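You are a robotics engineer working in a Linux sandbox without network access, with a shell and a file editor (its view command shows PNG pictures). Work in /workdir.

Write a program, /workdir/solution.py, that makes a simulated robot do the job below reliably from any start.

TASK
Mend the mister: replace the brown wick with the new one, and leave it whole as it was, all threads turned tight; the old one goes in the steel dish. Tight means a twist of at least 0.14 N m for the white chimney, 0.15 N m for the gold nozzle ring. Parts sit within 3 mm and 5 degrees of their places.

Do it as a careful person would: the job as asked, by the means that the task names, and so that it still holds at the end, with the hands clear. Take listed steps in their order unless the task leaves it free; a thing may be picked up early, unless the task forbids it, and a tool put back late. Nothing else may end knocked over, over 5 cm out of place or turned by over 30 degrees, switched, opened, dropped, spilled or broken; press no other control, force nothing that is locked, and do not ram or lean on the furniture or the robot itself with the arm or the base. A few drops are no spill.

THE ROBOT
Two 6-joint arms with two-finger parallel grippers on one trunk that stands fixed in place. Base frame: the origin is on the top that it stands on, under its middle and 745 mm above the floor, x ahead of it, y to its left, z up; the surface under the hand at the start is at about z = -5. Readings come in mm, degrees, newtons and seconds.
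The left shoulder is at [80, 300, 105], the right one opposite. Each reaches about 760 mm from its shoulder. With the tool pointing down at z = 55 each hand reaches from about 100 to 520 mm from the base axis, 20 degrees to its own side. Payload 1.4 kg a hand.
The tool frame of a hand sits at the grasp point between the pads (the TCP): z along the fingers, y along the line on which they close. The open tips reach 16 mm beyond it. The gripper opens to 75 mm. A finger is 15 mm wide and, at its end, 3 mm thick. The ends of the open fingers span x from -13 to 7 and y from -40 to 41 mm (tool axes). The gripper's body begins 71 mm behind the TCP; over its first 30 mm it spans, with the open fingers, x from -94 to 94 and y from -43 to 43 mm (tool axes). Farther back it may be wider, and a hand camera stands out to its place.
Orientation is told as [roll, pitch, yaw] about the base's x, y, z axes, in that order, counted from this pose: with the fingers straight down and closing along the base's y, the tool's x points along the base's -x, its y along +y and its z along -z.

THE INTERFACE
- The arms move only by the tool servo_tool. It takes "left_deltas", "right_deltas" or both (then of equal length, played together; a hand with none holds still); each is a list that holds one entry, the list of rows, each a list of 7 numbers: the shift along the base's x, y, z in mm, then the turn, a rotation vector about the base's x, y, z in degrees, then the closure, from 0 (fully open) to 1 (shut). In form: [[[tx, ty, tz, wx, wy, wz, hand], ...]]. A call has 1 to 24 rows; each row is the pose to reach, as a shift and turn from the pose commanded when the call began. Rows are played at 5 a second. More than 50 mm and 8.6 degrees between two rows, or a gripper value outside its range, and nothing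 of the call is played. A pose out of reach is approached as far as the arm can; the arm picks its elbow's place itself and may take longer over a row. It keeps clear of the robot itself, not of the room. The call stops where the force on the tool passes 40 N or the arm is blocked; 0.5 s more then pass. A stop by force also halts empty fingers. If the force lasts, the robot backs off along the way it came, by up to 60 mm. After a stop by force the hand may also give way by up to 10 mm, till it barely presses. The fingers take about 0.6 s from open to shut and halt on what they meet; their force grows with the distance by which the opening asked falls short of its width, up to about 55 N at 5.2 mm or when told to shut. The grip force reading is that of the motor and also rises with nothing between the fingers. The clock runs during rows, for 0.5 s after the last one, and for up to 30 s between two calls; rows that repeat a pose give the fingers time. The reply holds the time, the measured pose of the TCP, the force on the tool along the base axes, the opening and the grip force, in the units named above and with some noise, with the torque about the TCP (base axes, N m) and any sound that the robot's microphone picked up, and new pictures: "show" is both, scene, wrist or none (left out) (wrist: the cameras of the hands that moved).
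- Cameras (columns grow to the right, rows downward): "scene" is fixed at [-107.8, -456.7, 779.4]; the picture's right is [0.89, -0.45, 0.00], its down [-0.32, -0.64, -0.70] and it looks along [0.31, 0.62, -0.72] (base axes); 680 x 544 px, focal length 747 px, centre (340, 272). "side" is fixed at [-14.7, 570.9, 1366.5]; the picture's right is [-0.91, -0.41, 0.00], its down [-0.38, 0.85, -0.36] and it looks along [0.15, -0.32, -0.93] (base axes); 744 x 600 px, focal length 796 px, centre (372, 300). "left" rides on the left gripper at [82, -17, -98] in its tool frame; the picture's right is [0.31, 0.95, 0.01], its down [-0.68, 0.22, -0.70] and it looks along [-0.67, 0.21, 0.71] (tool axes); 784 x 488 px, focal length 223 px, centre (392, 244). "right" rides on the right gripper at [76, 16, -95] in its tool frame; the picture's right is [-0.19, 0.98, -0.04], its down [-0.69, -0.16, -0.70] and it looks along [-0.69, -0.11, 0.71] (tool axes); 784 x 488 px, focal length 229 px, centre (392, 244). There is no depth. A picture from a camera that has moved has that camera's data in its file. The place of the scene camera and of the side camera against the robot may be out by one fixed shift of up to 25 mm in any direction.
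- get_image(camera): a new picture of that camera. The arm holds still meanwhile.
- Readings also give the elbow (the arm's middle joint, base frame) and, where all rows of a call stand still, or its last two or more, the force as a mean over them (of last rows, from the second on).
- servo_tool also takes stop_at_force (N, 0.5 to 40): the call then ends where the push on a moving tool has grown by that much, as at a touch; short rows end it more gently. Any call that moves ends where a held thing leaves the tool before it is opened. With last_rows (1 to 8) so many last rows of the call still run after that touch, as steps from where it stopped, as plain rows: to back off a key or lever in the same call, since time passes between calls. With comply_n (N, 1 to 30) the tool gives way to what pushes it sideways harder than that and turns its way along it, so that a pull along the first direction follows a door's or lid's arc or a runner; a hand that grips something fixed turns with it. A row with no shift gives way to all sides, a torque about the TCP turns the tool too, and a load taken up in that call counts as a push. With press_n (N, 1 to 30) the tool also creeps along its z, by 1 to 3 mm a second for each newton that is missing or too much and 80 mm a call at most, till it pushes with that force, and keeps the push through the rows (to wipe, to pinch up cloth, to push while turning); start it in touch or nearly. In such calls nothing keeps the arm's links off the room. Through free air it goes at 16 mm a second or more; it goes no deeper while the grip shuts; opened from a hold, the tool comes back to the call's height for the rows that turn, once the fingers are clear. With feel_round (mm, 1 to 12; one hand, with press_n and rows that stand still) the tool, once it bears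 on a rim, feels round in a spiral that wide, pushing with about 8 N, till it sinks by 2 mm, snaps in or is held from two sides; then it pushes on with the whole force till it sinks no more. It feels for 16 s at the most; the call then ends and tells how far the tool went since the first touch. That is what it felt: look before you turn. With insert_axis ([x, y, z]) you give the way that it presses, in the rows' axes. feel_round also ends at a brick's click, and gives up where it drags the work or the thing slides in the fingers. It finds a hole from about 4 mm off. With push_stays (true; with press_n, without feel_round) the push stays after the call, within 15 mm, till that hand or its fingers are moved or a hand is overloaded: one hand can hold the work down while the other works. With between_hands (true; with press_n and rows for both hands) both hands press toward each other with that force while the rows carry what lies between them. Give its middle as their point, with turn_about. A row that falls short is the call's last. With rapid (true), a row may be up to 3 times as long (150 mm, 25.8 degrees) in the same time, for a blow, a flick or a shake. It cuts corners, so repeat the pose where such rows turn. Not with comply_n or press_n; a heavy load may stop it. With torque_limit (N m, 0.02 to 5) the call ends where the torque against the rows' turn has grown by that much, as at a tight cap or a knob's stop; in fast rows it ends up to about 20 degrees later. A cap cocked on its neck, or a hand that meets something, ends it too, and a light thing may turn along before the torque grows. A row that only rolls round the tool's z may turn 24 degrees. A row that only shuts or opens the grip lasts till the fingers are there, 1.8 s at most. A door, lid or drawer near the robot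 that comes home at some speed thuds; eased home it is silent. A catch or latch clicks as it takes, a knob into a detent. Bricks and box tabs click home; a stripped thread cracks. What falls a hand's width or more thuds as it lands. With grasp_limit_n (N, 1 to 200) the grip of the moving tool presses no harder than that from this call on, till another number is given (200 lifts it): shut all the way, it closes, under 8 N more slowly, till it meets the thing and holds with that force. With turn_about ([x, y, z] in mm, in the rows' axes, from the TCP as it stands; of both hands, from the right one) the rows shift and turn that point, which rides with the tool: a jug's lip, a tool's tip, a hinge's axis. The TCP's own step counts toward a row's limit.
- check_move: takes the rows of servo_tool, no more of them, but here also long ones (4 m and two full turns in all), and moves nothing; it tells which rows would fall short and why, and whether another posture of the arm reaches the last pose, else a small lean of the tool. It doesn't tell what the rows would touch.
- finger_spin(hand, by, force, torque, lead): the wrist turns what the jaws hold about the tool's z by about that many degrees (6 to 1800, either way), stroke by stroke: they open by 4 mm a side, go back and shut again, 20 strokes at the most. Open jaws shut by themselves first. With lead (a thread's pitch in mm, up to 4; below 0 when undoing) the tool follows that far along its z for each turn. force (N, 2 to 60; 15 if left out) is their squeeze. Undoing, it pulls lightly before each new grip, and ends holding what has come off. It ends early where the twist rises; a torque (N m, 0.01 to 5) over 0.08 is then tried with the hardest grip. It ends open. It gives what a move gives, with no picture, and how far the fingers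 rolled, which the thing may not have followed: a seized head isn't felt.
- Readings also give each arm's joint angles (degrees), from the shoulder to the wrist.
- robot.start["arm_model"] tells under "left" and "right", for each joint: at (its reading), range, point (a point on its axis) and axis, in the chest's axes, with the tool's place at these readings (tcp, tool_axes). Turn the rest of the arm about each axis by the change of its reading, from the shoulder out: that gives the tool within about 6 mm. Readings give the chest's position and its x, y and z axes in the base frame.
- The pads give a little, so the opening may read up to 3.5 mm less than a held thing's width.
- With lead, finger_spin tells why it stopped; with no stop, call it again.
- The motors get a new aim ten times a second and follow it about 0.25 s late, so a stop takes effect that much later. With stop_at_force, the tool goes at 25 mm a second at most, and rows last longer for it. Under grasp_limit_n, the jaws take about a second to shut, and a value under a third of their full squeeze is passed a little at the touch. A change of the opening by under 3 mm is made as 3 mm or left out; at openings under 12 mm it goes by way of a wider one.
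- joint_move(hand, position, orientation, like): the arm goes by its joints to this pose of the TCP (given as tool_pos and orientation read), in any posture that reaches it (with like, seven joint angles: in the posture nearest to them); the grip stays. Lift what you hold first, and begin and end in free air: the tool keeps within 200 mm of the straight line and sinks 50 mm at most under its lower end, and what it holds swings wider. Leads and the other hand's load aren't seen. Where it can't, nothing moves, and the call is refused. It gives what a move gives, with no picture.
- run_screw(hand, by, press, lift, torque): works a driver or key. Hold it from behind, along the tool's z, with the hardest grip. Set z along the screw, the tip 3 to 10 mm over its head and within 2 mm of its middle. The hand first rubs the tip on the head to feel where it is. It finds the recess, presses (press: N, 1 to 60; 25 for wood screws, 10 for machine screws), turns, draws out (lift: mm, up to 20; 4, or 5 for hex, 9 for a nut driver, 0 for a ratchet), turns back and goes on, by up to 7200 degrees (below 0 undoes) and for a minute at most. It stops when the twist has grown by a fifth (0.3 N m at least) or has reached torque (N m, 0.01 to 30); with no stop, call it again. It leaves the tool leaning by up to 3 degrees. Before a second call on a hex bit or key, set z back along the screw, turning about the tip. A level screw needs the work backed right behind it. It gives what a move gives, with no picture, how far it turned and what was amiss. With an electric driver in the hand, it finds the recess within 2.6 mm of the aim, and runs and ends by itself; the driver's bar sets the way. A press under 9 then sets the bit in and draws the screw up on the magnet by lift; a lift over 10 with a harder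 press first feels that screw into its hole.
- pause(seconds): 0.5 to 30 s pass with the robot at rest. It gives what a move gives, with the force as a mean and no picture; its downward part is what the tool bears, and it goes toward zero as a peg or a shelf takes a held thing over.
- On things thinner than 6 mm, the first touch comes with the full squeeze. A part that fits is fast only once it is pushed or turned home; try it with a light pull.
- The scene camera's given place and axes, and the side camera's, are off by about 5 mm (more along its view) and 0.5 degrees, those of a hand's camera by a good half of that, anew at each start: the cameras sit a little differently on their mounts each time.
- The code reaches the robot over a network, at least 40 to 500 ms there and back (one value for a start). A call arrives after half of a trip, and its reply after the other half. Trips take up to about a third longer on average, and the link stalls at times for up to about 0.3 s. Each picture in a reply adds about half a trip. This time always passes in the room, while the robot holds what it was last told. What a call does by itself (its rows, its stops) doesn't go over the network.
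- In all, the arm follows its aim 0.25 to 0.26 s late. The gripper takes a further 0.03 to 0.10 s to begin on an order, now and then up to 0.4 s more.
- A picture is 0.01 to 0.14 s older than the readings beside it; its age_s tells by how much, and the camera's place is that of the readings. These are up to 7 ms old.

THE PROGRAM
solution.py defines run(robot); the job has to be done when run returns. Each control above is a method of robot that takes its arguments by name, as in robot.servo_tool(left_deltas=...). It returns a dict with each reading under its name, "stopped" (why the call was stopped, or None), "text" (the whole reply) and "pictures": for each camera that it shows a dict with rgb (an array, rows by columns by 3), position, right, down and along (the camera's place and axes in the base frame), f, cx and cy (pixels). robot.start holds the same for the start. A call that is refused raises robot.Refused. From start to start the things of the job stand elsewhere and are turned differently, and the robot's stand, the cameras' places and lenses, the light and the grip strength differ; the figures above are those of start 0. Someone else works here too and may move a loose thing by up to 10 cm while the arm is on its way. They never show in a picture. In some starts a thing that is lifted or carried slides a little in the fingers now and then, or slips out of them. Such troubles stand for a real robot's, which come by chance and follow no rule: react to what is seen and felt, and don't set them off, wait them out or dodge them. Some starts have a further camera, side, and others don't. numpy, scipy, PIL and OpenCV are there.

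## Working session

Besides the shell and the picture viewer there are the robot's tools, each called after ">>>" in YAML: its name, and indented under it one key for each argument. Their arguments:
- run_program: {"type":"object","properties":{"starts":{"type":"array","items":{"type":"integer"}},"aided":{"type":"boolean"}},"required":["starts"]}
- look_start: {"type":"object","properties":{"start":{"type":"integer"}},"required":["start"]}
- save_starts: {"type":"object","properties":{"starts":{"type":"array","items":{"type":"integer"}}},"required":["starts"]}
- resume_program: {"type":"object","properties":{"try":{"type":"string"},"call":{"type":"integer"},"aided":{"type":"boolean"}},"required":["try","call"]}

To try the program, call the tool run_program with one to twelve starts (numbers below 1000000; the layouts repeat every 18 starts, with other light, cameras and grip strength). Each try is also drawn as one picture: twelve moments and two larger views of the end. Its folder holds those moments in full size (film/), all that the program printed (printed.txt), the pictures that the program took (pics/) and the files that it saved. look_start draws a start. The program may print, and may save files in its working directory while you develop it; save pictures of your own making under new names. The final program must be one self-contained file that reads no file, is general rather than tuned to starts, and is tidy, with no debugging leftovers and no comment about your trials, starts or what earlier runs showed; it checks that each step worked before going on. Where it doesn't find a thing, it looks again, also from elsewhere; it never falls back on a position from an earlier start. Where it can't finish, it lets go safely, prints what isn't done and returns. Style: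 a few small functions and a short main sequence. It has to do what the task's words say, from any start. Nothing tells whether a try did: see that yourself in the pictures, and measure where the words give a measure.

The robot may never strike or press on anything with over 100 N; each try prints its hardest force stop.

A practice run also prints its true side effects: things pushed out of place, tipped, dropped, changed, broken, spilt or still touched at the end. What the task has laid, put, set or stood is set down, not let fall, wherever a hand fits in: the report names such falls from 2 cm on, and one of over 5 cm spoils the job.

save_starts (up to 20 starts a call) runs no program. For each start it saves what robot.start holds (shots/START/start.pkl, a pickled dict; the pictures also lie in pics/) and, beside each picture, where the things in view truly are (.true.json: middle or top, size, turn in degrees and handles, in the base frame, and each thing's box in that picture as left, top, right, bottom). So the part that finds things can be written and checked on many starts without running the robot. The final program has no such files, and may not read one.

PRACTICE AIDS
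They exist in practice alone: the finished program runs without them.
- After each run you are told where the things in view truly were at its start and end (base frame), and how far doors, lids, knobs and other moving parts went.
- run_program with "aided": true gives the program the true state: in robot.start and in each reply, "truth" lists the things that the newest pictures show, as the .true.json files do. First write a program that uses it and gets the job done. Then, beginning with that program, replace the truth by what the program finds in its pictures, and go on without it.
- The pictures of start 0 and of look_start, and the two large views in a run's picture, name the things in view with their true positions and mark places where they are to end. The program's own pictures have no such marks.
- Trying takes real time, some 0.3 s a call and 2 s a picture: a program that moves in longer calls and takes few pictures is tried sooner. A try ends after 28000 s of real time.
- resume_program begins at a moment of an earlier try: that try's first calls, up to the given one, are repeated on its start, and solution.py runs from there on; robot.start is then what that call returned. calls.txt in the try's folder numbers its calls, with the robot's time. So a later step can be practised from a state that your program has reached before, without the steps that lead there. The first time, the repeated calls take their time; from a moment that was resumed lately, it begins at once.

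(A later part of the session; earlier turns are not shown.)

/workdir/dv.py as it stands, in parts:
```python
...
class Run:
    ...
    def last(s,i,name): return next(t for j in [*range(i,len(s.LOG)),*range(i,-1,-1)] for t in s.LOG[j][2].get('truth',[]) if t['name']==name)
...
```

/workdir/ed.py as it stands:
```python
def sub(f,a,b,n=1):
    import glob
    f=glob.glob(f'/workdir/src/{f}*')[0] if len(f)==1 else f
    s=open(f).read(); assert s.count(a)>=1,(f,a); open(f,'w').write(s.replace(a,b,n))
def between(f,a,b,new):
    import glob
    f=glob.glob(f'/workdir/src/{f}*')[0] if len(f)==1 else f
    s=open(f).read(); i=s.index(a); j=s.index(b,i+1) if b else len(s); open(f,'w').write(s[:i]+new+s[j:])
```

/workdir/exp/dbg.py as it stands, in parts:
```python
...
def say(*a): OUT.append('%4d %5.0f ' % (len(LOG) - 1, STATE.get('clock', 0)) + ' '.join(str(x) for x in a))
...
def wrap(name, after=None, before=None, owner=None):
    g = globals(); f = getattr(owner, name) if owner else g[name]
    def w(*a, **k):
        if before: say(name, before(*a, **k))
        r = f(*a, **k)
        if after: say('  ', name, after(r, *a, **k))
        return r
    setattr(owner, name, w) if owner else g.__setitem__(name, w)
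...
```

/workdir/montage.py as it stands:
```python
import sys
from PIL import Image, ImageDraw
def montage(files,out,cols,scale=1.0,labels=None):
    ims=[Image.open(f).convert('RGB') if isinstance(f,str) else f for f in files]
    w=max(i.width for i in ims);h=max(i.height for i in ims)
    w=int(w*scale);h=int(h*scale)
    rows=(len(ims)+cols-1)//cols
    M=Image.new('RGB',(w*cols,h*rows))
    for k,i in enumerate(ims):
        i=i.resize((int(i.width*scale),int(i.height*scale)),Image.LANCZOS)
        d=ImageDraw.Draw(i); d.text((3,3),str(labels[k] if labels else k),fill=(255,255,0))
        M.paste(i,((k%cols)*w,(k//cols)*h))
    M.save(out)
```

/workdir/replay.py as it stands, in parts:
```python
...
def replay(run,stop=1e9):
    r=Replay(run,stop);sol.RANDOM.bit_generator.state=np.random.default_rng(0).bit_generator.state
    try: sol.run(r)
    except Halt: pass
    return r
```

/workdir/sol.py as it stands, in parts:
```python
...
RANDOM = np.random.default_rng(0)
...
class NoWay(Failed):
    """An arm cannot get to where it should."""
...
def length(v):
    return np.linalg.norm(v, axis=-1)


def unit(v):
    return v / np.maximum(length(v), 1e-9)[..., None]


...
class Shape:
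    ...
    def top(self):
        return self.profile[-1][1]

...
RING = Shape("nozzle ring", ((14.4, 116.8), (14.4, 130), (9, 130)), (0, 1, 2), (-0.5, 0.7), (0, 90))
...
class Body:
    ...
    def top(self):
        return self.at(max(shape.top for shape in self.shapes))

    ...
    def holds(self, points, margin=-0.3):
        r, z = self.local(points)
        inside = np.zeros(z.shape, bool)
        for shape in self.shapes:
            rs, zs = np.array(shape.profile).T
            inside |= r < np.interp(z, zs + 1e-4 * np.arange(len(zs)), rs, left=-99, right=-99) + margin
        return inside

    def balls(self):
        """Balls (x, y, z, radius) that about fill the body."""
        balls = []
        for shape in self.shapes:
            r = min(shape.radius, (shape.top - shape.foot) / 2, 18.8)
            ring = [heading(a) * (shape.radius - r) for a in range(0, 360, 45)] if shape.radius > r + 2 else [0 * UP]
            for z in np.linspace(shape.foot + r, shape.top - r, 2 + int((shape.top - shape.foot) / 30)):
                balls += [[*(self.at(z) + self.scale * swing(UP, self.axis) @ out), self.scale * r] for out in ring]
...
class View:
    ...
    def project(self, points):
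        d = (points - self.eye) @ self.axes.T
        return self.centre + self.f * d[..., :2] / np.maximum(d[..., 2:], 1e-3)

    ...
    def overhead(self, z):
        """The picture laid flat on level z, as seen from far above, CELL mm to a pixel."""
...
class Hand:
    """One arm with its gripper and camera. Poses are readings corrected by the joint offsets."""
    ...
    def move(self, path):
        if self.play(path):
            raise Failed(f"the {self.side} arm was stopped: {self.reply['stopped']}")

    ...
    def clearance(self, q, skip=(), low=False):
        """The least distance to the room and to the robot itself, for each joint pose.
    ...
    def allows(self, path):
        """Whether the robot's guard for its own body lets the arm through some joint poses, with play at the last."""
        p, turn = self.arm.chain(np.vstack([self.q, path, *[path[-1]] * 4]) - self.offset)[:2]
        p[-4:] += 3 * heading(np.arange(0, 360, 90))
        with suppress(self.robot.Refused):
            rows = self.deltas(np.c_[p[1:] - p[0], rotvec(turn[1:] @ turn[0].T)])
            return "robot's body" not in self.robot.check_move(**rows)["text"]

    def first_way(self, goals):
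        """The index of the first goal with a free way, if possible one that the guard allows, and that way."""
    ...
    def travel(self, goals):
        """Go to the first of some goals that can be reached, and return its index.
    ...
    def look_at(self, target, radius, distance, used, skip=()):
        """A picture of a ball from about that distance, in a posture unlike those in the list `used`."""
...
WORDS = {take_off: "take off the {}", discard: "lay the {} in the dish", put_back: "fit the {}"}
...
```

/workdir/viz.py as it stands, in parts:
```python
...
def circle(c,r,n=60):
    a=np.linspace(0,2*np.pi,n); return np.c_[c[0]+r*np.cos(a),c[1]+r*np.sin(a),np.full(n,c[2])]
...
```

```bash
cd /workdir && cat exp/dbg.py exp/drop.py build.py sm.sh && python3 - <<'E'
from ed import *
sub('e','''        """Whether the robot's guard for its own body lets the arm through some joint poses, with play at the last."""''','''        """Whether the robot's guard against meeting itself lets the arm through joint poses, with play at the last."""''')
sub('e','''return "robot's body" not in''','''return "would meet" not in''')
sub('e','''                return i
        raise NoWay(f"the {self.side} arm does not get through")
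''','''                return i
            self.back_off()
        raise NoWay(f"the {self.side} arm does not get through")

    def back_off(self):
        """Go to a roomier pose nearby."""
        q = np.clip(self.q + RANDOM.normal(0, 6, (200, 6)), *self.limits.T)
        self.move(self.first_way(q[np.argsort(-self.clearance(q))])[1])
''')
E
cat src/*.py | awk 'length>120'; ./sm.sh 032
```

```text
import pickle, time, traceback, os, zlib
np.set_printoptions(precision=1, suppress=True, linewidth=200)
LOG = []; TRUE = {}; OUT = []; STATE = {}
def say(*a): OUT.append('%4d %5.0f ' % (len(LOG) - 1, STATE.get('clock', 0)) + ' '.join(str(x) for x in a))
class Logged:
    def __init__(s, r): s.r = r; s.start = r.start; s.Refused = r.Refused; s.keep('start', {}, r.start)
    def keep(s, n, k, r):
        LOG.append((n, k, {a: b for a, b in r.items() if a != 'arm_model' or n == 'start'}))
        STATE['clock'] = r.get('clock', STATE.get('clock', 0))
        for t in r.get('truth', []) or []: TRUE[t['name']] = dict(t, i=len(LOG) - 1)
        odd = [l for l in r.get('text', '').split('\n') if l.strip() and not l.startswith(('left_', 'right_', 'chest', 'clock', 'left joints', 'right joints'))]
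        if n == 'check_move': return
        if r.get('stopped') or any(w in ' '.join(odd) for w in ('sound', 'heard', 'thud', 'crack', 'click', 'short')): say('      !', r.get('stopped'), '|', ' '.join(odd)[:230] if not r.get('stopped') or 'sound' in ' '.join(odd) else '')
    def __getattr__(s, n):
        def f(**k):
            r = getattr(s.r, n)(**k); s.keep(n, k, r); return r
        return f
NAMES = {'mister': 'mister tank', 'stand': 'new wick', 'old wick': 'brown wick', 'mist head': 'black mist head', 'chimney': 'white chimney', 'cover': 'wooden cover', 'nozzle ring': 'gold nozzle ring'}
def tr(name):
    t = TRUE.get(NAMES.get(name, name))
    return '' if not t else 'T%s t%s y%s%s' % (np.array(t['centre']), t.get('tilt'), t['yaw'], '' if t['i'] == len(LOG) - 1 else ' old')
def wrap(name, after=None, before=None, owner=None):
    g = globals(); f = getattr(owner, name) if owner else g[name]
    def w(*a, **k):
        if before: say(name, before(*a, **k))
        r = f(*a, **k)
        if after: say('  ', name, after(r, *a, **k))
        return r
    setattr(owner, name, w) if owner else g.__setitem__(name, w)
FITS = []
_locate = locate
def locate(view, guess, *a, **k):
    r = _locate(view, guess, *a, **k); STATE['share'] = r[0]; STATE.setdefault('shares', []).append(round(float(r[0]), 2))
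    FITS.append((view.i, view.eye, view.axes, view.hidden.copy() if not FITS or FITS[-1][0] != view.i else None, guess, a, k, r)); return r
_vi = View.__init__
def vi(s, p): _vi(s, p); s.i = len(LOG) - 1
View.__init__ = vi
def ft(h): return 'F%s Tz%.2f w%.1f' % (h.read('ft_force'), h.read('ft_torque')[2], h.width)
def mid(b, name): return replace(b, shapes=b.shapes[:1] if name == 'mister' else b.shapes[-1:]).middle
def tip(h): return h.p + h.turn @ TIP
wrap('fit_thing', lambda r, v, h, n, radius=0, **k: '%s r%d %.2f moved %s at %s %s' % (n, radius, STATE['share'], r if r is None else round(r, 1), mid(h.room.things[n], n), tr(n)))
wrap('fit_held', lambda r, h, v: '%s %s tool %s ax %s world %s %s' % (h.held.shapes[0].name, STATE['shares'][-2:], h.held.middle, np.degrees(h.held.axis[:2]), h.load.middle, tr(h.held.shapes[0].name)))
wrap('fit_offsets', lambda r, h, looks, *a: '%d %.2f off %s at %s s %.3f misfit %.1f %s s %.3f' % (len(looks), STATE['share'], r[0], mid(r[1], 'mister'), r[1].scale, r[2], tr('mister'), TRUE.get('mister tank', {'size': [0]})['size'][0] / 105))
wrap('find_leaflet', lambda r, *a: '%.2f %s %d %s' % (r[0], r[1], r[2], tr('mister leaflet')))
_fd = find_dish
def find_dish(*a): r = _fd(*a); STATE['dish'] = r; return r
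wrap('allows', lambda r, h, p: 'spin ' if r else '%s %s' % (r, p[-1].round()), owner=Hand)
wrap('aim', None, lambda h, d: '%.1f' % d)
wrap('shut', lambda r, h, s: ft(h) if s == 4 else 'spin ', owner=Hand)
wrap('fit_dish', lambda r, v, h, p: '%s at %s: %.2f %s %s %s %s' % (r, p, STATE['dish'][0], STATE['dish'][1].centre, STATE['dish'][1].yaw, np.array(STATE['dish'][1].size), tr('steel dish')))
wrap('meet_stand', None, lambda h, p: p)
wrap('meet_mister', None, lambda h, v, p: p)
def freeze(x):
    if isinstance(x, Shape): return ('@S', x.name)
    if isinstance(x, (Body, Dish, Area, Room, Arm, Hand)): return ('@O', type(x).__name__, {k: freeze(v) for k, v in vars(x).items() if k not in ('robot', 'other', 'reply') and not (k == 'room')})
    if isinstance(x, (list, tuple)): return type(x)(freeze(y) for y in x)
    if isinstance(x, dict): return {a: freeze(b) for a, b in x.items()}
    return x
def thaw(x):
    if isinstance(x, tuple) and x and isinstance(x[0], str) and x[0] == '@S': return {s.name: s for s in STACK + (STAND, WICK)}[x[1]]
    if isinstance(x, tuple) and x and isinstance(x[0], str) and x[0] == '@O':
        o = object.__new__(globals()[x[1]]); o.__dict__.update(thaw(x[2])); return o
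    if isinstance(x, (list, tuple)): return type(x)(thaw(y) for y in x)
    if isinstance(x, dict): return {a: thaw(b) for a, b in x.items()}
    return x
SNAPS = {}
def snap(step):
    def f(h, s=None):
        SNAPS[len(LOG) - 1] = (step, s and s.name, freeze([h.room, h, h.other]), LOG[-1][2] if 'clock' in LOG[-1][2] and 'left_width' in LOG[-1][2] else h.reply)
        return (s.name if s else '') + ' =========='
    return f
for n in ('take_off', 'discard', 'put_back'): wrap(n, None, snap(n))
wrap('sits', lambda r, v, t, *sl: '%s %s %s off %s lean %.1f' % (t.shapes[-1].name, r, STATE['shares'][-2:], FITS[-1][7][1].middle - FITS[-1][4].middle, angle(FITS[-1][7][1].axis, UP)))
wrap('pull_off', lambda r, h, n: '%s %s' % (r, '%.2f dz %.1f' % (STATE['share'], FITS[-1][7][1].origin[2] - FITS[-1][4].origin[2] + 4) if n == 'mister' and GRIPS[h.held.shapes[0]].press else ''))
wrap('find_dropped', None, lambda h: 'SLIP %s at %s' % (h.held.shapes[0].name, h.load.middle))
def pose(b): return '%s t%.0f w%.0f' % (b.middle.round(), angle(b.axis, UP), bearing(b.axis))
wrap('loose_fits', lambda r, v, room, s, p, n: 'n%d at %s %s | %s' % (n, p.round(), '; '.join('%.2f %s' % (a, pose(b)) for a, b in sorted(r, key=lambda f: -f[0])[:2]), tr(s.name)) if r or n > 3 else 'spin ')
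wrap('meet_part', lambda r, h, s, p: '%s %s %s' % (r, pose(h.room.things[s.name]) if r else '', tr(s.name)))
wrap('screw_down', lambda r, h: r)
wrap('set_down', None, lambda h: '')
wrap('find_again', None, lambda h, n: n)
wrap('call_in', None, lambda h: h.side)
wrap('lay_handy', None, lambda h: '')
wrap('wick_in_dish', lambda r, h: '%s %s %s' % (r, [(round(float(a), 2), round(float(h.room.dish.beyond(b)))) for a, b in STATE['warm'] if h.room.dish.beyond(b) < 10], tr('brown wick')))
_ws = warm_spots
def warm_spots(*a): STATE['warm'] = _ws(*a); return STATE['warm']
wrap('give_up', None, lambda h: 'FAILED ' + traceback.format_exc()[-700:])
wrap('reach_for', lambda r, h, n, *a: 'q %s tilt %.0f gap %.0f' % (h.q.round(), angle(r.axis, -UP), h.clearance(h.q[None], [n], True)[0]))
wrap('clasp', lambda r, h, n, held: '%s %s miss %s' % (r, ft(h), h.in_tool(h.room.things[n]).at(GRIPS[held.shapes[0]].tips) - TIP))
wrap('spin', lambda r, h, by, *a, **k: '%d %s %s tip %s' % (by, k.get('press_n', ''), ft(h), tip(h)) if k else '')
_lower = lower
def lower(h, p, turn, *b):
    steps = []; play = h.play
    def pl(*a, **k):
        r = play(*a, **k); steps.append('%.1f(%.1f)%+.0f' % (h.p[2] - p[2], length((h.p - p)[:2]), h.read('ft_force')[2])); return r
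    h.play = pl
    try: return _lower(h, p, turn, *b)
    finally: del h.play; say('   lower', ' '.join(steps))
_fl, _hr, SEARCHES = find_loose, hide_robot, []
def find_loose(h, shape, place):
    r = h.room; STATE['search'] = d = dict(i=len(LOG) - 1, shape=shape.name, place=place, things={k: ('B', [s.name for s in b.shapes], b.origin, b.axis, b.scale) for k, b in r.things.items()}, table=r.table, leaflet=r.leaflet, dish=vars(r.dish), top=r.top.extent, air=r.air.extent, views=[], side=h.side, offset=h.offset)
    try: _fl(h, shape, place)
    finally: del STATE['search']; d['truth'] = TRUE.get(NAMES.get(shape.name, shape.name)); pickle.dump(d, open('search_%03d.pkl' % d['i'], 'wb'))
def hide_robot(v, h, *a):
    _hr(v, h, *a)
    if 'search' in STATE:
        c = dict(LOG[-1][2]['pictures'][h.side]); c['png'] = cv2.imencode('.png', np.asarray(c.pop('rgb'), np.uint8))[1]
        STATE['search']['views'].append((len(LOG) - 1, c, v.eye, v.axes, cv2.imencode('.png', v.hidden)[1]))
    return v
_run = run
def run(robot):
    t0 = time.process_time()
    try: _run(Logged(robot)); say('END')
    except Exception: say('EXC', traceback.format_exc()[-900:])
    finally:
        open('dbg.txt', 'w').write('\n'.join(l for l in OUT if not l.endswith('spin ')) + '\n')
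        for i, (n, k, r) in enumerate(LOG):
            for c in r.get('pictures', {}).values(): c['png'] = cv2.imencode('.png', np.asarray(c.pop('rgb'), np.uint8))[1]
        def plain(x):
            if isinstance(x, Body): return ('B', [s.name for s in x.shapes], x.origin, x.axis, x.scale)
            if isinstance(x, (list, tuple)): return [plain(y) for y in x]
            if isinstance(x, dict): return {a: plain(b) for a, b in x.items()}
            if isinstance(x, np.ndarray) and x.dtype == np.uint8: return cv2.imencode('.png', x)[1]
            return x
        pickle.dump((LOG, plain(FITS)), open('log.pkl', 'wb')); pickle.dump({k: v[:3] for k, v in SNAPS.items()}, open('snaps.pkl', 'wb'))
        print([l.split('SLIP')[1][:12] for l in OUT if 'SLIP' in l], OUT[-1][-200:], 'cpu %.0f' % (time.process_time() - t0), 'pics', sum(n == 'get_image' for n, _, _ in LOG))
# forced slips within the first seconds of a lift
import random as _random
_play = Hand.play
DROPS = {'left': None, 'n': 0}
_pull = pull_off
def pull_off(h, name):
    if 'rng' not in DROPS: DROPS['rng'] = _random.Random(int(abs(h.camera).sum() * 1000) + SEED)
    R = DROPS['rng']; s = h.room.things[name].shapes[-1]; DROPS.setdefault(s.name, 0)
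    DROPS['left'] = R.randrange(9, ROWS) if R.random() < CHANCE.get(s, REST) and DROPS[s.name] < (3 if s is COVER else 1) else None
    return _pull(h, name)
def play(h, path, **k):
    if h.held and DROPS['left'] is not None and not k:
        n = DROPS['left']; DROPS['left'] -= len(path)
        if DROPS['left'] < 0:
            DROPS['left'] = None; servo = h.robot.servo_tool; name = h.held.shapes[0].name; DROPS[name] += 1
            if n > 20: _play(h, path[:n - 10]); path = path[n - 10:]; n = 10
            def slack(**k):
                for row in k[h.side + '_deltas'][0][n:]: row[6] = float(1 - (h.width + 5) / 75)
                return servo(**k)
            h.robot.servo_tool = slack
            try: _play(h, path[:n + 1])
            finally: del h.robot.servo_tool
            say('FORCED', name, n, len(path)); raise Slipped()
    return _play(h, path, **k)
Hand.play = play
SEED = 2; CHANCE = {CHIMNEY: 0.75, COVER: 0.0}; REST = 0.0; ROWS = 42
import glob,sys
src=''.join(open(f).read() for f in sorted(glob.glob('/workdir/src/*.py'))).rstrip()+'\n'
open('/workdir/sol.py','w').write(src)
if len(sys.argv)>1:
    extra=''.join('\n\n'+open(f).read() for f in sys.argv[1:] if f!='final')
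    open('/workdir/solution.py','w').write(src+extra)
#!/bin/bash
# short summary of mishaps in runs
for d in runs/$1*; do echo "== $d"; grep -h "SLIP\|meet_part\|lay_handy\|clasp False\|screw_down False\|call_in\|Failed\|NoWay\|Error\|END\|sits.*False" $d/dbg.txt | cut -c1-${2:-150} | sed 's/  */ /g' | head -${3:-30}; done
== runs/032_start72
 691 1017 END
== runs/032_start73
 233 419 find_dropped SLIP chimney at [311.5 238.3 197.9]
 238 425 sits chimney False [0.86, 0.22] off [ 0.9 -1.4 -6.4] lean 1.9
 242 433 sits chimney False [0.83, 0.28] off [-0.9 0.2 -0.5] lean 1.3
 252 461 meet_part True [397. 129. 17.] t105 w-57 T[396. 127. 16.] t105 y-12.0
 432 699 lay_handy 
 456 771 meet_part True [422. 302. 17.] t105 w-101 T[420. 300. 16.] t104 y-73.0
 739 1224 END
== runs/032_start74
 244 440 find_dropped SLIP chimney at [416.1 145.5 130.5]
 249 445 sits chimney False [0.85, 0.25] off [ 0.9 -1.5 -6.9] lean 2.8
 252 451 sits chimney False [0.93, 0.23] off [ 1.8 0. -5.6] lean 0.3
 261 477 meet_part True [421. 129. 35.] t0 w0 T[426. 132. 37.] t0 y165.0
 698 1139 END
== runs/032_start75
 raise NoWay(f"the {self.side} arm does not get through")
<run_path>.NoWay: the left arm does not get through
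 43 104 END
== runs/032_start76
 245 470 find_dropped SLIP chimney at [122.8 -32.5 166.7]
 310 562 call_in left
 617 1057 sits cover False [0.65, 0.76] off [-0.2 -1.2 3.7] lean 1.3
 726 1246 END
== runs/032_start77
 228 413 find_dropped SLIP chimney at [383.2 237.4 147.6]
 691 1071 END
```

```bash
cd /workdir && cat > exp/stuck.py <<'E'
# drive the left arm against the guard near the other arm, then travel on
wrap('back_off', lambda r, h: 'q %s gap %.0f' % (h.q.round(), h.clearance(h.q[None])[0]), lambda h: 'q %s gap %.0f' % (h.q.round(), h.clearance(h.q[None])[0]), owner=Hand)
def stuck(h, shape):
    allows = Hand.allows
    for k in range(4):
        Hand.allows = lambda *a: True
        h.travel([np.array([65.3, 48.6, 34.6, 71.6, 37.2, 9.2]) + [1.0, 0, 0, 0, 0, 0] + h.offset])
        say('STUCK?', h.p)
        if k % 2: Hand.allows = allows
        else:
            def once(*a): Hand.allows = allows; return True
            Hand.allows = once
        h.look_at(h.room.dish.centre, 80, 260, [])
        say('OUT', h.p)
JOB = ((stuck, RING),); WORDS[stuck] = 'x {}'
E
python3 build.py exp/dbg.py exp/stuck.py
```

```text
(no output)
```

>>> run_program:
  starts: [75]
  aided: true

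```text
start 75: the program ran to its end; ended at 254 s after 104 calls; force stops 0; side effects: none; picture: runs/033_start75/film.png
truly, at the start (base frame, mm): mister tank middle [202.0, 157.0, 32.0], turned -68.0 degrees; new wick middle [151.0, -194.0, 45.0], turned 158.0 degrees; wooden cover middle [202.0, 157.0, 90.0], turned -68.0 degrees; white chimney middle [202.0, 157.0, 98.0], turned -68.0 degrees; gold nozzle ring middle [202.0, 157.0, 139.0], turned -68.0 degrees; mist dish top [171.0, 442.0, 3.0], turned -81.0 degrees; mister leaflet middle [431.0, 157.0, 131.0], turned -92.0 degrees; steel dish middle [171.0, 442.0, 10.0], turned -81.0 degrees; wick stand middle [170.0, -186.0, 16.0], turned -79.0 degrees
truly, at the end (base frame, mm): mister tank middle [202.0, 157.0, 32.0], turned -68.0 degrees; new wick middle [151.0, -194.0, 45.0], turned 158.0 degrees; wooden cover middle [202.0, 157.0, 90.0], turned -68.0 degrees; white chimney middle [202.0, 157.0, 98.0], turned -68.0 degrees; gold nozzle ring middle [202.0, 157.0, 139.0], turned -68.0 degrees; mist dish top [171.0, 442.0, 3.0], turned -81.0 degrees; wick stand middle [170.0, -186.0, 16.0], turned -79.0 degrees; mister leaflet middle [431.0, 157.0, 131.0], turned -92.0 degrees; steel dish middle [171.0, 442.0, 10.0], turned -81.0 degrees
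[]  104   254 END cpu 80 pics 27
```

```bash
cd /workdir && tail -32 runs/033_start75/dbg.txt | cut -c1-220
```

```text
  28    63    fit_thing stand r30 0.96 moved 35.4 at [ 144.4 -197.1   54.6] T[ 151. -194.   45.] t0 y158.0
  31    69    fit_thing stand r30 0.91 moved 22.6 at [ 140.2 -199.7   52.2] T[ 151. -194.   45.] t0 y158.0
  34    96    fit_dish False at [ 355.5 -442.5   22.7]: 0.15 [ 277.5 -499.5   22.7] 0 [150 117] T[171. 442.  10.] t0 y-81.0 old
  38   107    fit_dish False at [ 355.5 -442.5   22.7]: 0.18 [ 682.5 -298.5   22.7] 162 [150 102] T[171. 442.  10.] t0 y-81.0 old
  39   107    allows False [63. 31. 30. 74. 64. 77.]
  40   107    allows False [ 78.  32.  34.  87.  87. 105.]
  43   112    fit_dish False at [ 220.5 -472.5   22.7]: 0.15 [ 472.5 -622.5   22.7] 90 [138 102] T[171. 442.  10.] t0 y-81.0 old
  47   123    fit_dish False at [ 220.5 -472.5   22.7]: 0.18 [ 271.5 -496.5   22.7] 0 [162 102] T[171. 442.  10.] t0 y-81.0 old
  53   137    fit_dish False at [ 349.5 -505.5   22.7]: 0.15 [ 181.5 -589.5   22.7] 90 [138 102] T[171. 442.  10.] t0 y-81.0 old
  57   147    fit_dish False at [ 349.5 -505.5   22.7]: 0.16 [ 478.5 -505.5   22.7] 126 [162 102] T[171. 442.  10.] t0 y-81.0 old
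  60   155    fit_dish False at [10.5 76.5 22.7]: 0.19 [175.5 154.5  22.7] 108 [138 117] T[171. 442.  10.] t0 y-81.0
  63   161    fit_dish False at [10.5 76.5 22.7]: 0.55 [ 262.5 -625.5   22.7] 0 [150 102] T[171. 442.  10.] t0 y-81.0 old
  69   172    fit_dish False at [ 343.5 -661.5   22.7]: 0.19 [-127.5 -259.5   22.7] 0 [150 102] T[171. 442.  10.] t0 y-81.0 old
  71   180       ! None | left hand out of reach, approached as far as the arm can: row 19 (row 19: the arm can't take that pose from this posture; short by 3.0 mm and 3.0 degrees)
  72   181       ! None | left hand out of reach, approached as far as the arm can: row 2 (row 2: the arm can't take that pose from this posture; short by 6.0 mm and 6.0 degrees)
  72   181 back_off q [50. 38. 18. 71. 60. 34.] gap 62
  74   183    back_off q [61. 17. 26. 78. 61. 36.] gap 102
  77   186    fit_dish False at [ 343.5 -661.5   22.7]: 0.18 [ 490.5 -622.5   22.7] 90 [162 117] T[171. 442.  10.] t0 y-81.0 old
  83   198    fit_dish True at [166.5 439.5  22.7]: 0.67 [166.5 436.5  22.7] 99 [162 102] T[171. 442.  10.] t0 y-81.0
  84   205       ! None | left hand out of reach, approached as far as the arm can: row 20 (row 20: the arm would meet the other arm; short by 8.0 mm and 2.0 degrees)
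  84   205 STUCK? [ 136.1 -192.8  200.7]
  87   212 OUT [184.4 378.  154.7]
  89   219       ! None | left hand out of reach, approached as far as the arm can: row 1 (row 1: the arm would meet the other arm; short by 5.0 mm and 1.0 degrees)
  89   219 STUCK? [ 130.7 -190.3  202. ]
  92   225 OUT [247.1 319.2 177.7]
  94   231       ! None | left hand out of reach, approached as far as the arm can: row 1 (row 1: the arm would meet the other arm; short by 6.0 mm and 1.0 degrees)
  94   231 STUCK? [ 132.9 -189.6  201.4]
  97   238 OUT [202.3 366.  153.3]
  98   244       ! None | left hand out of reach, approached as far as the arm can: row 24 (row 24: the arm would meet the other arm; short by 4.0 mm and 1.0 degrees)
  98   244 STUCK? [ 131.5 -190.   198.7]
 102   251 OUT [184.2 375.4 176.4]
 104   254 END
```

```bash
cd /workdir && cat dv.py && cat src/c_vision.py | sed -n 1,140p
```

```text
"""Load a debug run: LOG, FITS; helpers to rebuild views and draw fits."""
from viz import *
from sol import *
import sys
SH={s.name:s for s in STACK+(STAND,WICK)};SH['wick']=WICK
def unplain(x):
    if isinstance(x,(list,tuple)) and len(x)==5 and isinstance(x[0],str) and x[0]=='B': return Body(tuple(SH[n] for n in x[1]),*x[2:])
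    if isinstance(x,(list,tuple)): return [unplain(y) for y in x]
    if isinstance(x,dict): return {a:unplain(b) for a,b in x.items()}
    return x
class Run:
    def __init__(s,run):
        import glob
        s.dir=run if '/' in run else glob.glob(f'/workdir/runs/{run}*')[0];s.LOG,F=pickle.load(open(s.dir+'/log.pkl','rb'));s.FITS=unplain(F)
    def pic(s,i,cam=None):
        P=s.LOG[i][2]['pictures'];c=dict(P[cam] if cam else list(P.values())[0]);c['rgb']=cv2.imdecode(c['png'],1);return c
    def view(s,i):
        F=[f for f in s.FITS if f[0]==i];v=View(s.pic(i))
        if F: v.eye,v.axes=F[0][1],F[0][2];v.hidden=cv2.imdecode(F[0][3],0)
        return v
    def truth(s,i): return {t['name']:t for t in s.LOG[i][2].get('truth',[])}
    def last(s,i,name): return next(t for j in [*range(i,len(s.LOG)),*range(i,-1,-1)] for t in s.LOG[j][2].get('truth',[]) if t['name']==name)
    def drawn(s,i,size=150,gain=1.5,last=2):
        c=s.pic(i);F=[f for f in s.FITS if f[0]==i]
        if not F: return Image.fromarray(c['rgb']).resize((2*size,int(2*size*.62)))
        v=s.view(i);B={tuple(x.name for x in f[7][1].shapes):f[7][1] for f in F};B=list(B.values())
        uv=np.vstack([v.project(v.outline(b,[o for o in B if o is not b],5)[0]) for b in B]);uv=uv[v.read(v.hidden,uv)[1]]
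        if len(uv)<3: return Image.fromarray(c['rgb']).resize((2*size,int(2*size*.62)))
        c0=(uv.min(0)+uv.max(0))/2;R=max(np.ptp(uv,axis=0).max()/2+8,45);return crop(c,(*(c0-R),*(c0+R)),size/R,[uv],gain)
if __name__=='__main__':
    r=Run(sys.argv[1]);full='f' in sys.argv[2:];I=[int(a) for a in sys.argv[2:] if a!='f']
    montage([Image.fromarray(np.clip(r.pic(i)['rgb']*1.4,0,255).astype(np.uint8)) if full else r.drawn(i) for i in I],'m1.png',min(len(I),2 if full else 5),0.75 if full and len(I)>1 else 1,I)
# ---------------------------------------------------------------- pictures and outline fitting

CELL = 3.0
FOUND = 0.55  # the share of an outline that has to show


class View:
    """A picture with its camera. Pixels marked in `hidden` are left out of every fit."""

    def __init__(self, picture):
        self.rgb = np.asarray(picture["rgb"], np.float32)
        self.eye = np.array(picture["position"], float)
        self.axes = np.array([picture[k] for k in ("right", "down", "along")], float)
        self.f, self.centre = picture["f"], np.array([picture["cx"], picture["cy"]]) - 0.5
        self.tone = cv2.GaussianBlur(np.log(self.rgb + 25), (0, 0), 0.6)
        self.hidden = np.zeros(self.rgb.shape[:2], np.uint8)
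        self.maps = {}

    def project(self, points):
        d = (points - self.eye) @ self.axes.T
        return self.centre + self.f * d[..., :2] / np.maximum(d[..., 2:], 1e-3)

    def ground(self, uv, z):
        """Where the rays through pixels meet the level z."""
        uv = (np.asarray(uv, float) - self.centre) / self.f
        ray = uv @ self.axes[:2] + self.axes[2]
        return self.eye + ray * (z - self.eye[2]) / np.minimum(ray[..., 2:], -1e-3)

    def normals(self, points, tangents):
        t = unit(self.project(points + 0.05 * tangents) - self.project(points))
        return np.stack([t[..., 1], -t[..., 0]], -1)

    def read(self, image, uv):
        """Nearest pixel values, and whether each pixel is in sight."""
        h, w = self.hidden.shape
        u, v = np.moveaxis(np.clip(uv + 0.5, 0, [w - 1, h - 1]).astype(np.int32), -1, 0)
        return image[v, u], (u > 2) & (u < w - 3) & (v > 2) & (v < h - 3) & (self.hidden[v, u] == 0)

    def hide(self, points, grow=2):
        """Mark the convex hull of points as hidden."""
        points = points[(points - self.eye) @ self.axes[2] > 5]
        if len(points) > 2:
            hull = cv2.convexHull(np.clip(self.project(points), -9000, 9000).round().astype(np.int32))
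            cv2.fillConvexPoly(self.hidden, hull, 1)
            cv2.polylines(self.hidden, [hull], True, 1, 2 * grow + 1)

    def hide_balls(self, balls):
        for *centre, radius in balls:
            self.hide(centre + radius * unit(grid(*[(-1, 0, 1)] * 3)))

    def overhead(self, z):
        """The picture laid flat on level z, as seen from far above, CELL mm to a pixel."""
        top = View({"rgb": np.zeros((500, 500, 3)), "position": [150, 0, z + 1e5], "right": [1, 0, 0],
                    "down": [0, -1, 0], "along": -UP, "f": 1e5 / CELL, "cx": 250, "cy": 250})
        uv = self.project(top.ground(grid(np.arange(500), np.arange(500))[:, ::-1], z)).reshape(500, 500, 2)
        soft = cv2.GaussianBlur(self.tone, (0, 0), 0.7)
        top.tone = cv2.remap(soft, np.float32(np.clip(uv, -9, 9000)), None, cv2.INTER_LINEAR,
                             borderMode=cv2.BORDER_REPLICATE)
        top.hidden = np.uint8(~self.read(self.hidden, uv)[1])
        return top

    @cached_property
    def colours(self):
        """Darkness and warmth, blurred."""
        tone = cv2.GaussianBlur(self.tone, (0, 0), 5)
        return np.dstack([-tone.mean(2), 1.5 * (tone[..., 0] - tone[..., 2])])

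    def off_colour(self, body):
        """How far the colour of a part, against that of the table round it, is from what it should be (1: too far)."""
        shape = body.shapes[-1]
        heights = np.linspace(shape.foot, shape.top, 14)[2:-1]
        radii = 0.8 * body.scale * shape.radius_at(heights)
        out = unit(np.cross(np.cross(body.axis, self.eye - body.middle), body.axis))
        table = body.middle * [1, 1, 0] + heading(np.arange(0, 1080, 10)) * np.linspace(70, 130, 108)[:, None]
        flank = body.at(heights[:, None]) + np.outer(radii, out)
        tones = [self.read(self.tone, self.project(points)) for points in (flank, table)]
        if min(seen.sum() for _, seen in tones) < 3:
            return 0.0
        tint = np.subtract(*(np.median(tone[seen], 0) for tone, seen in tones))
        return length(([tint.mean(), tint[0] - tint[2]] - np.array(shape.tint)) / [0.6, 0.22 + 0.25 * shape.tint[1]])

    def edge_map(self, blur):
        """Edge strength (0 to 1) along the doubled angle of the gradient."""
        if blur not in self.maps:
            gx, gy = (cv2.Sobel(self.tone, cv2.CV_32F, *d, scale=1 / 8) for d in ((1, 0), (0, 1)))
            xx, yy, xy = (gx * gx).sum(2), (gy * gy).sum(2), (gx * gy).sum(2)
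            floor = 4 * np.median((xx + yy)[self.hidden == 0][::7].tolist() + [0]) + 0.03 ** 2
            field = np.dstack([xx - yy, 2 * xy]) / (xx + yy + floor)[..., None]
            self.maps[blur] = cv2.GaussianBlur(field, (0, 0), blur)
        return self.maps[blur]

    def match(self, uv, normals, blur):
        """Mean agreement of the picture's edges with sets of outline pixels (last axis but one)."""
        field, seen = self.read(self.edge_map(blur), uv)
        nx, ny = normals[..., 0], normals[..., 1]
        agree = field[..., 0] * (nx * nx - ny * ny) + field[..., 1] * 2 * nx * ny
        return (agree * seen).sum(-1) / np.maximum(seen.sum(-1), 0.6 * seen.shape[-1])

    def snap(self, uv, normals, reach, brighter=False):
        """Distance along each normal to the best edge within reach, and its strength."""
        t = np.arange(-reach - 1, reach + 1.01, 0.5)
        line = uv[:, None] + t[:, None] * normals[:, None]
        beside = (normals[:, ::-1] * [-1, 1])[:, None]
        values = sum(cv2.remap(self.tone, (line + k * beside).astype(np.float32), None, cv2.INTER_CUBIC,
                               borderMode=cv2.BORDER_REPLICATE) for k in (-1, 0, 1)) / 3
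        slope = values[:, 2:] - values[:, :-2]
        g = np.maximum(slope.mean(2), 0) * 1.7 if brighter else np.linalg.norm(slope, axis=2)
        peak = (g[:, 1:-1] >= g[:, :-2]) & (g[:, 1:-1] > g[:, 2:])
        k = (peak * np.sqrt(g[:, 1:-1]) * np.exp(-0.5 * (t[2:-2] / reach) ** 2)).argmax(1)
        i = np.arange(len(uv))
        a, b, c = g[i, k], g[i, k + 1], g[i, k + 2]
        return t[k + 2] + 0.25 * np.clip((a - c) / np.minimum(a - 2 * b + c, -1e-9), -1, 1), b * peak[i, k]

    def outline(self, body, others=(), gap=2.5):
        """Outline points, about gap pixels apart, that neither the body nor the others hide, with normals."""
        points, tangents = body.outline(self.eye)
        keep = np.unique(np.floor(self.project(points) / gap) @ [1, 1e5], return_index=True)[1]
        points, tangents = points[keep], tangents[keep]
        ray = points[:, None] + np.geomspace(1.5, 120, 26)[:, None] * unit(self.eye - points)[:, None]
        free = ~body.holds(ray).any(1)
        for other in others:
            free &= ~other.holds(ray, 1.0).any(1)
        return points[free], self.normals(points[free], tangents[free])

    def pull(self, points, normals, reach, brighter=False):
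        """Per outline point in sight: pixels to its edge, weight, and pixels per mm of shift."""
        uv = self.project(points)
        seen = self.read(self.hidden, uv)[1]
        if seen.sum() < 8:
            return np.zeros((0, 3)), np.zeros(0), np.zeros(0), np.zeros((0, 3))
        points, normals, uv = points[seen], normals[seen], uv[seen]
        miss, strength = self.snap(uv, normals, reach, brighter)
        slope = np.stack([((self.project(points + 0.1 * e) - uv) * normals).sum(1) for e in np.eye(3)], 1)
        return points, miss, np.clip((strength - 0.015) / 0.08, 0, 1), 10 * slope


def robust_step(jacobian, miss, weight, reach, prior, offset):
    """One step of reweighted least squares; `prior` rows pull `offset` towards zero."""
    step = np.zeros(jacobian.shape[1])
    for _ in range(4):
```

```bash
cd /workdir && cat > t5.py <<'E'
from replay import *
from viz import montage, Image
import sys
P=[]
_fd=sol.find_dish
def fd(v,t):
    r=_fd(v,t); top=v.overhead(t+21)
    im=np.clip((np.exp(top.tone)-25)*1.5*(1-0.7*top.hidden[...,None]),0,255).astype(np.uint8).copy()
    uv=top.project(r[1].centre); cv2.circle(im,tuple(int(x) for x in uv),5,(255,0,0),2)
    uv=top.project(v.eye); cv2.circle(im,tuple(int(x) for x in uv),5,(0,255,0),2)
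    el=np.degrees(np.arcsin(unit(v.eye-r[1].centre)[2]))
    print(len(P),'%.2f'%r[0],r[1].centre,'elev %.0f dist %.0f'%(el,length(v.eye-r[1].centre))); P.append(Image.fromarray(im)); return r
sol.find_dish=fd
replay(sys.argv[1],int(sys.argv[2]))
I=[int(a) for a in sys.argv[3:]] or list(range(min(len(P),12)))
montage([P[i] for i in I],'m1.png',4,0.7,I)
E
python3 t5.py 033_start75 83 0 1 2 3 4 12 13 -4
```

```text
0 0.22 [-136.5    -4.5    22.74] elev 51 dist 887
1 0.30 [10.5  76.5  22.74] elev 76 dist 1358
2 0.19 [172.5  442.5   22.74] elev 51 dist 261
3 0.30 [ 349.5  -505.5    22.74] elev 42 dist 310
4 0.19 [184.5  169.5   22.74] elev 66 dist 330
5 0.24 [175.5  403.5   22.74] elev 33 dist 415
6 0.20 [-226.5  -436.5    22.74] elev 19 dist 767
7 0.64 [ 355.5  -442.5    22.74] elev 18 dist 798
8 0.22 [ 175.5  -496.5    22.74] elev 21 dist 685
9 0.57 [ 220.5  -472.5    22.74] elev 19 dist 752
10 0.18 [613.5  640.5   22.74] elev 26 dist 814
11 0.15 [ 277.5  -499.5    22.74] elev 40 dist 524
12 0.18 [ 682.5  -298.5    22.74] elev 39 dist 651
13 0.15 [ 472.5  -622.5    22.74] elev 38 dist 793
14 0.18 [ 271.5  -496.5    22.74] elev 45 dist 550
15 0.09 [241.5   43.5   22.74] elev 67 dist 284
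16 0.15 [ 181.5  -589.5    22.74] elev 35 dist 693
17 0.16 [ 478.5  -505.5    22.74] elev 42 dist 657
18 0.19 [175.5  154.5   22.74] elev 48 dist 294
19 0.55 [ 262.5  -625.5    22.74] elev 20 dist 757
20 0.53 [ 343.5  -661.5    22.74] elev 20 dist 821
21 0.19 [-127.5  -259.5    22.74] elev 31 dist 674
22 0.18 [ 490.5  -622.5    22.74] elev 38 dist 741
23 0.64 [166.5  439.5   22.74] elev 52 dist 365
24 0.67 [166.5  436.5   22.74] elev 49 dist 384
halt at 84 same False
```

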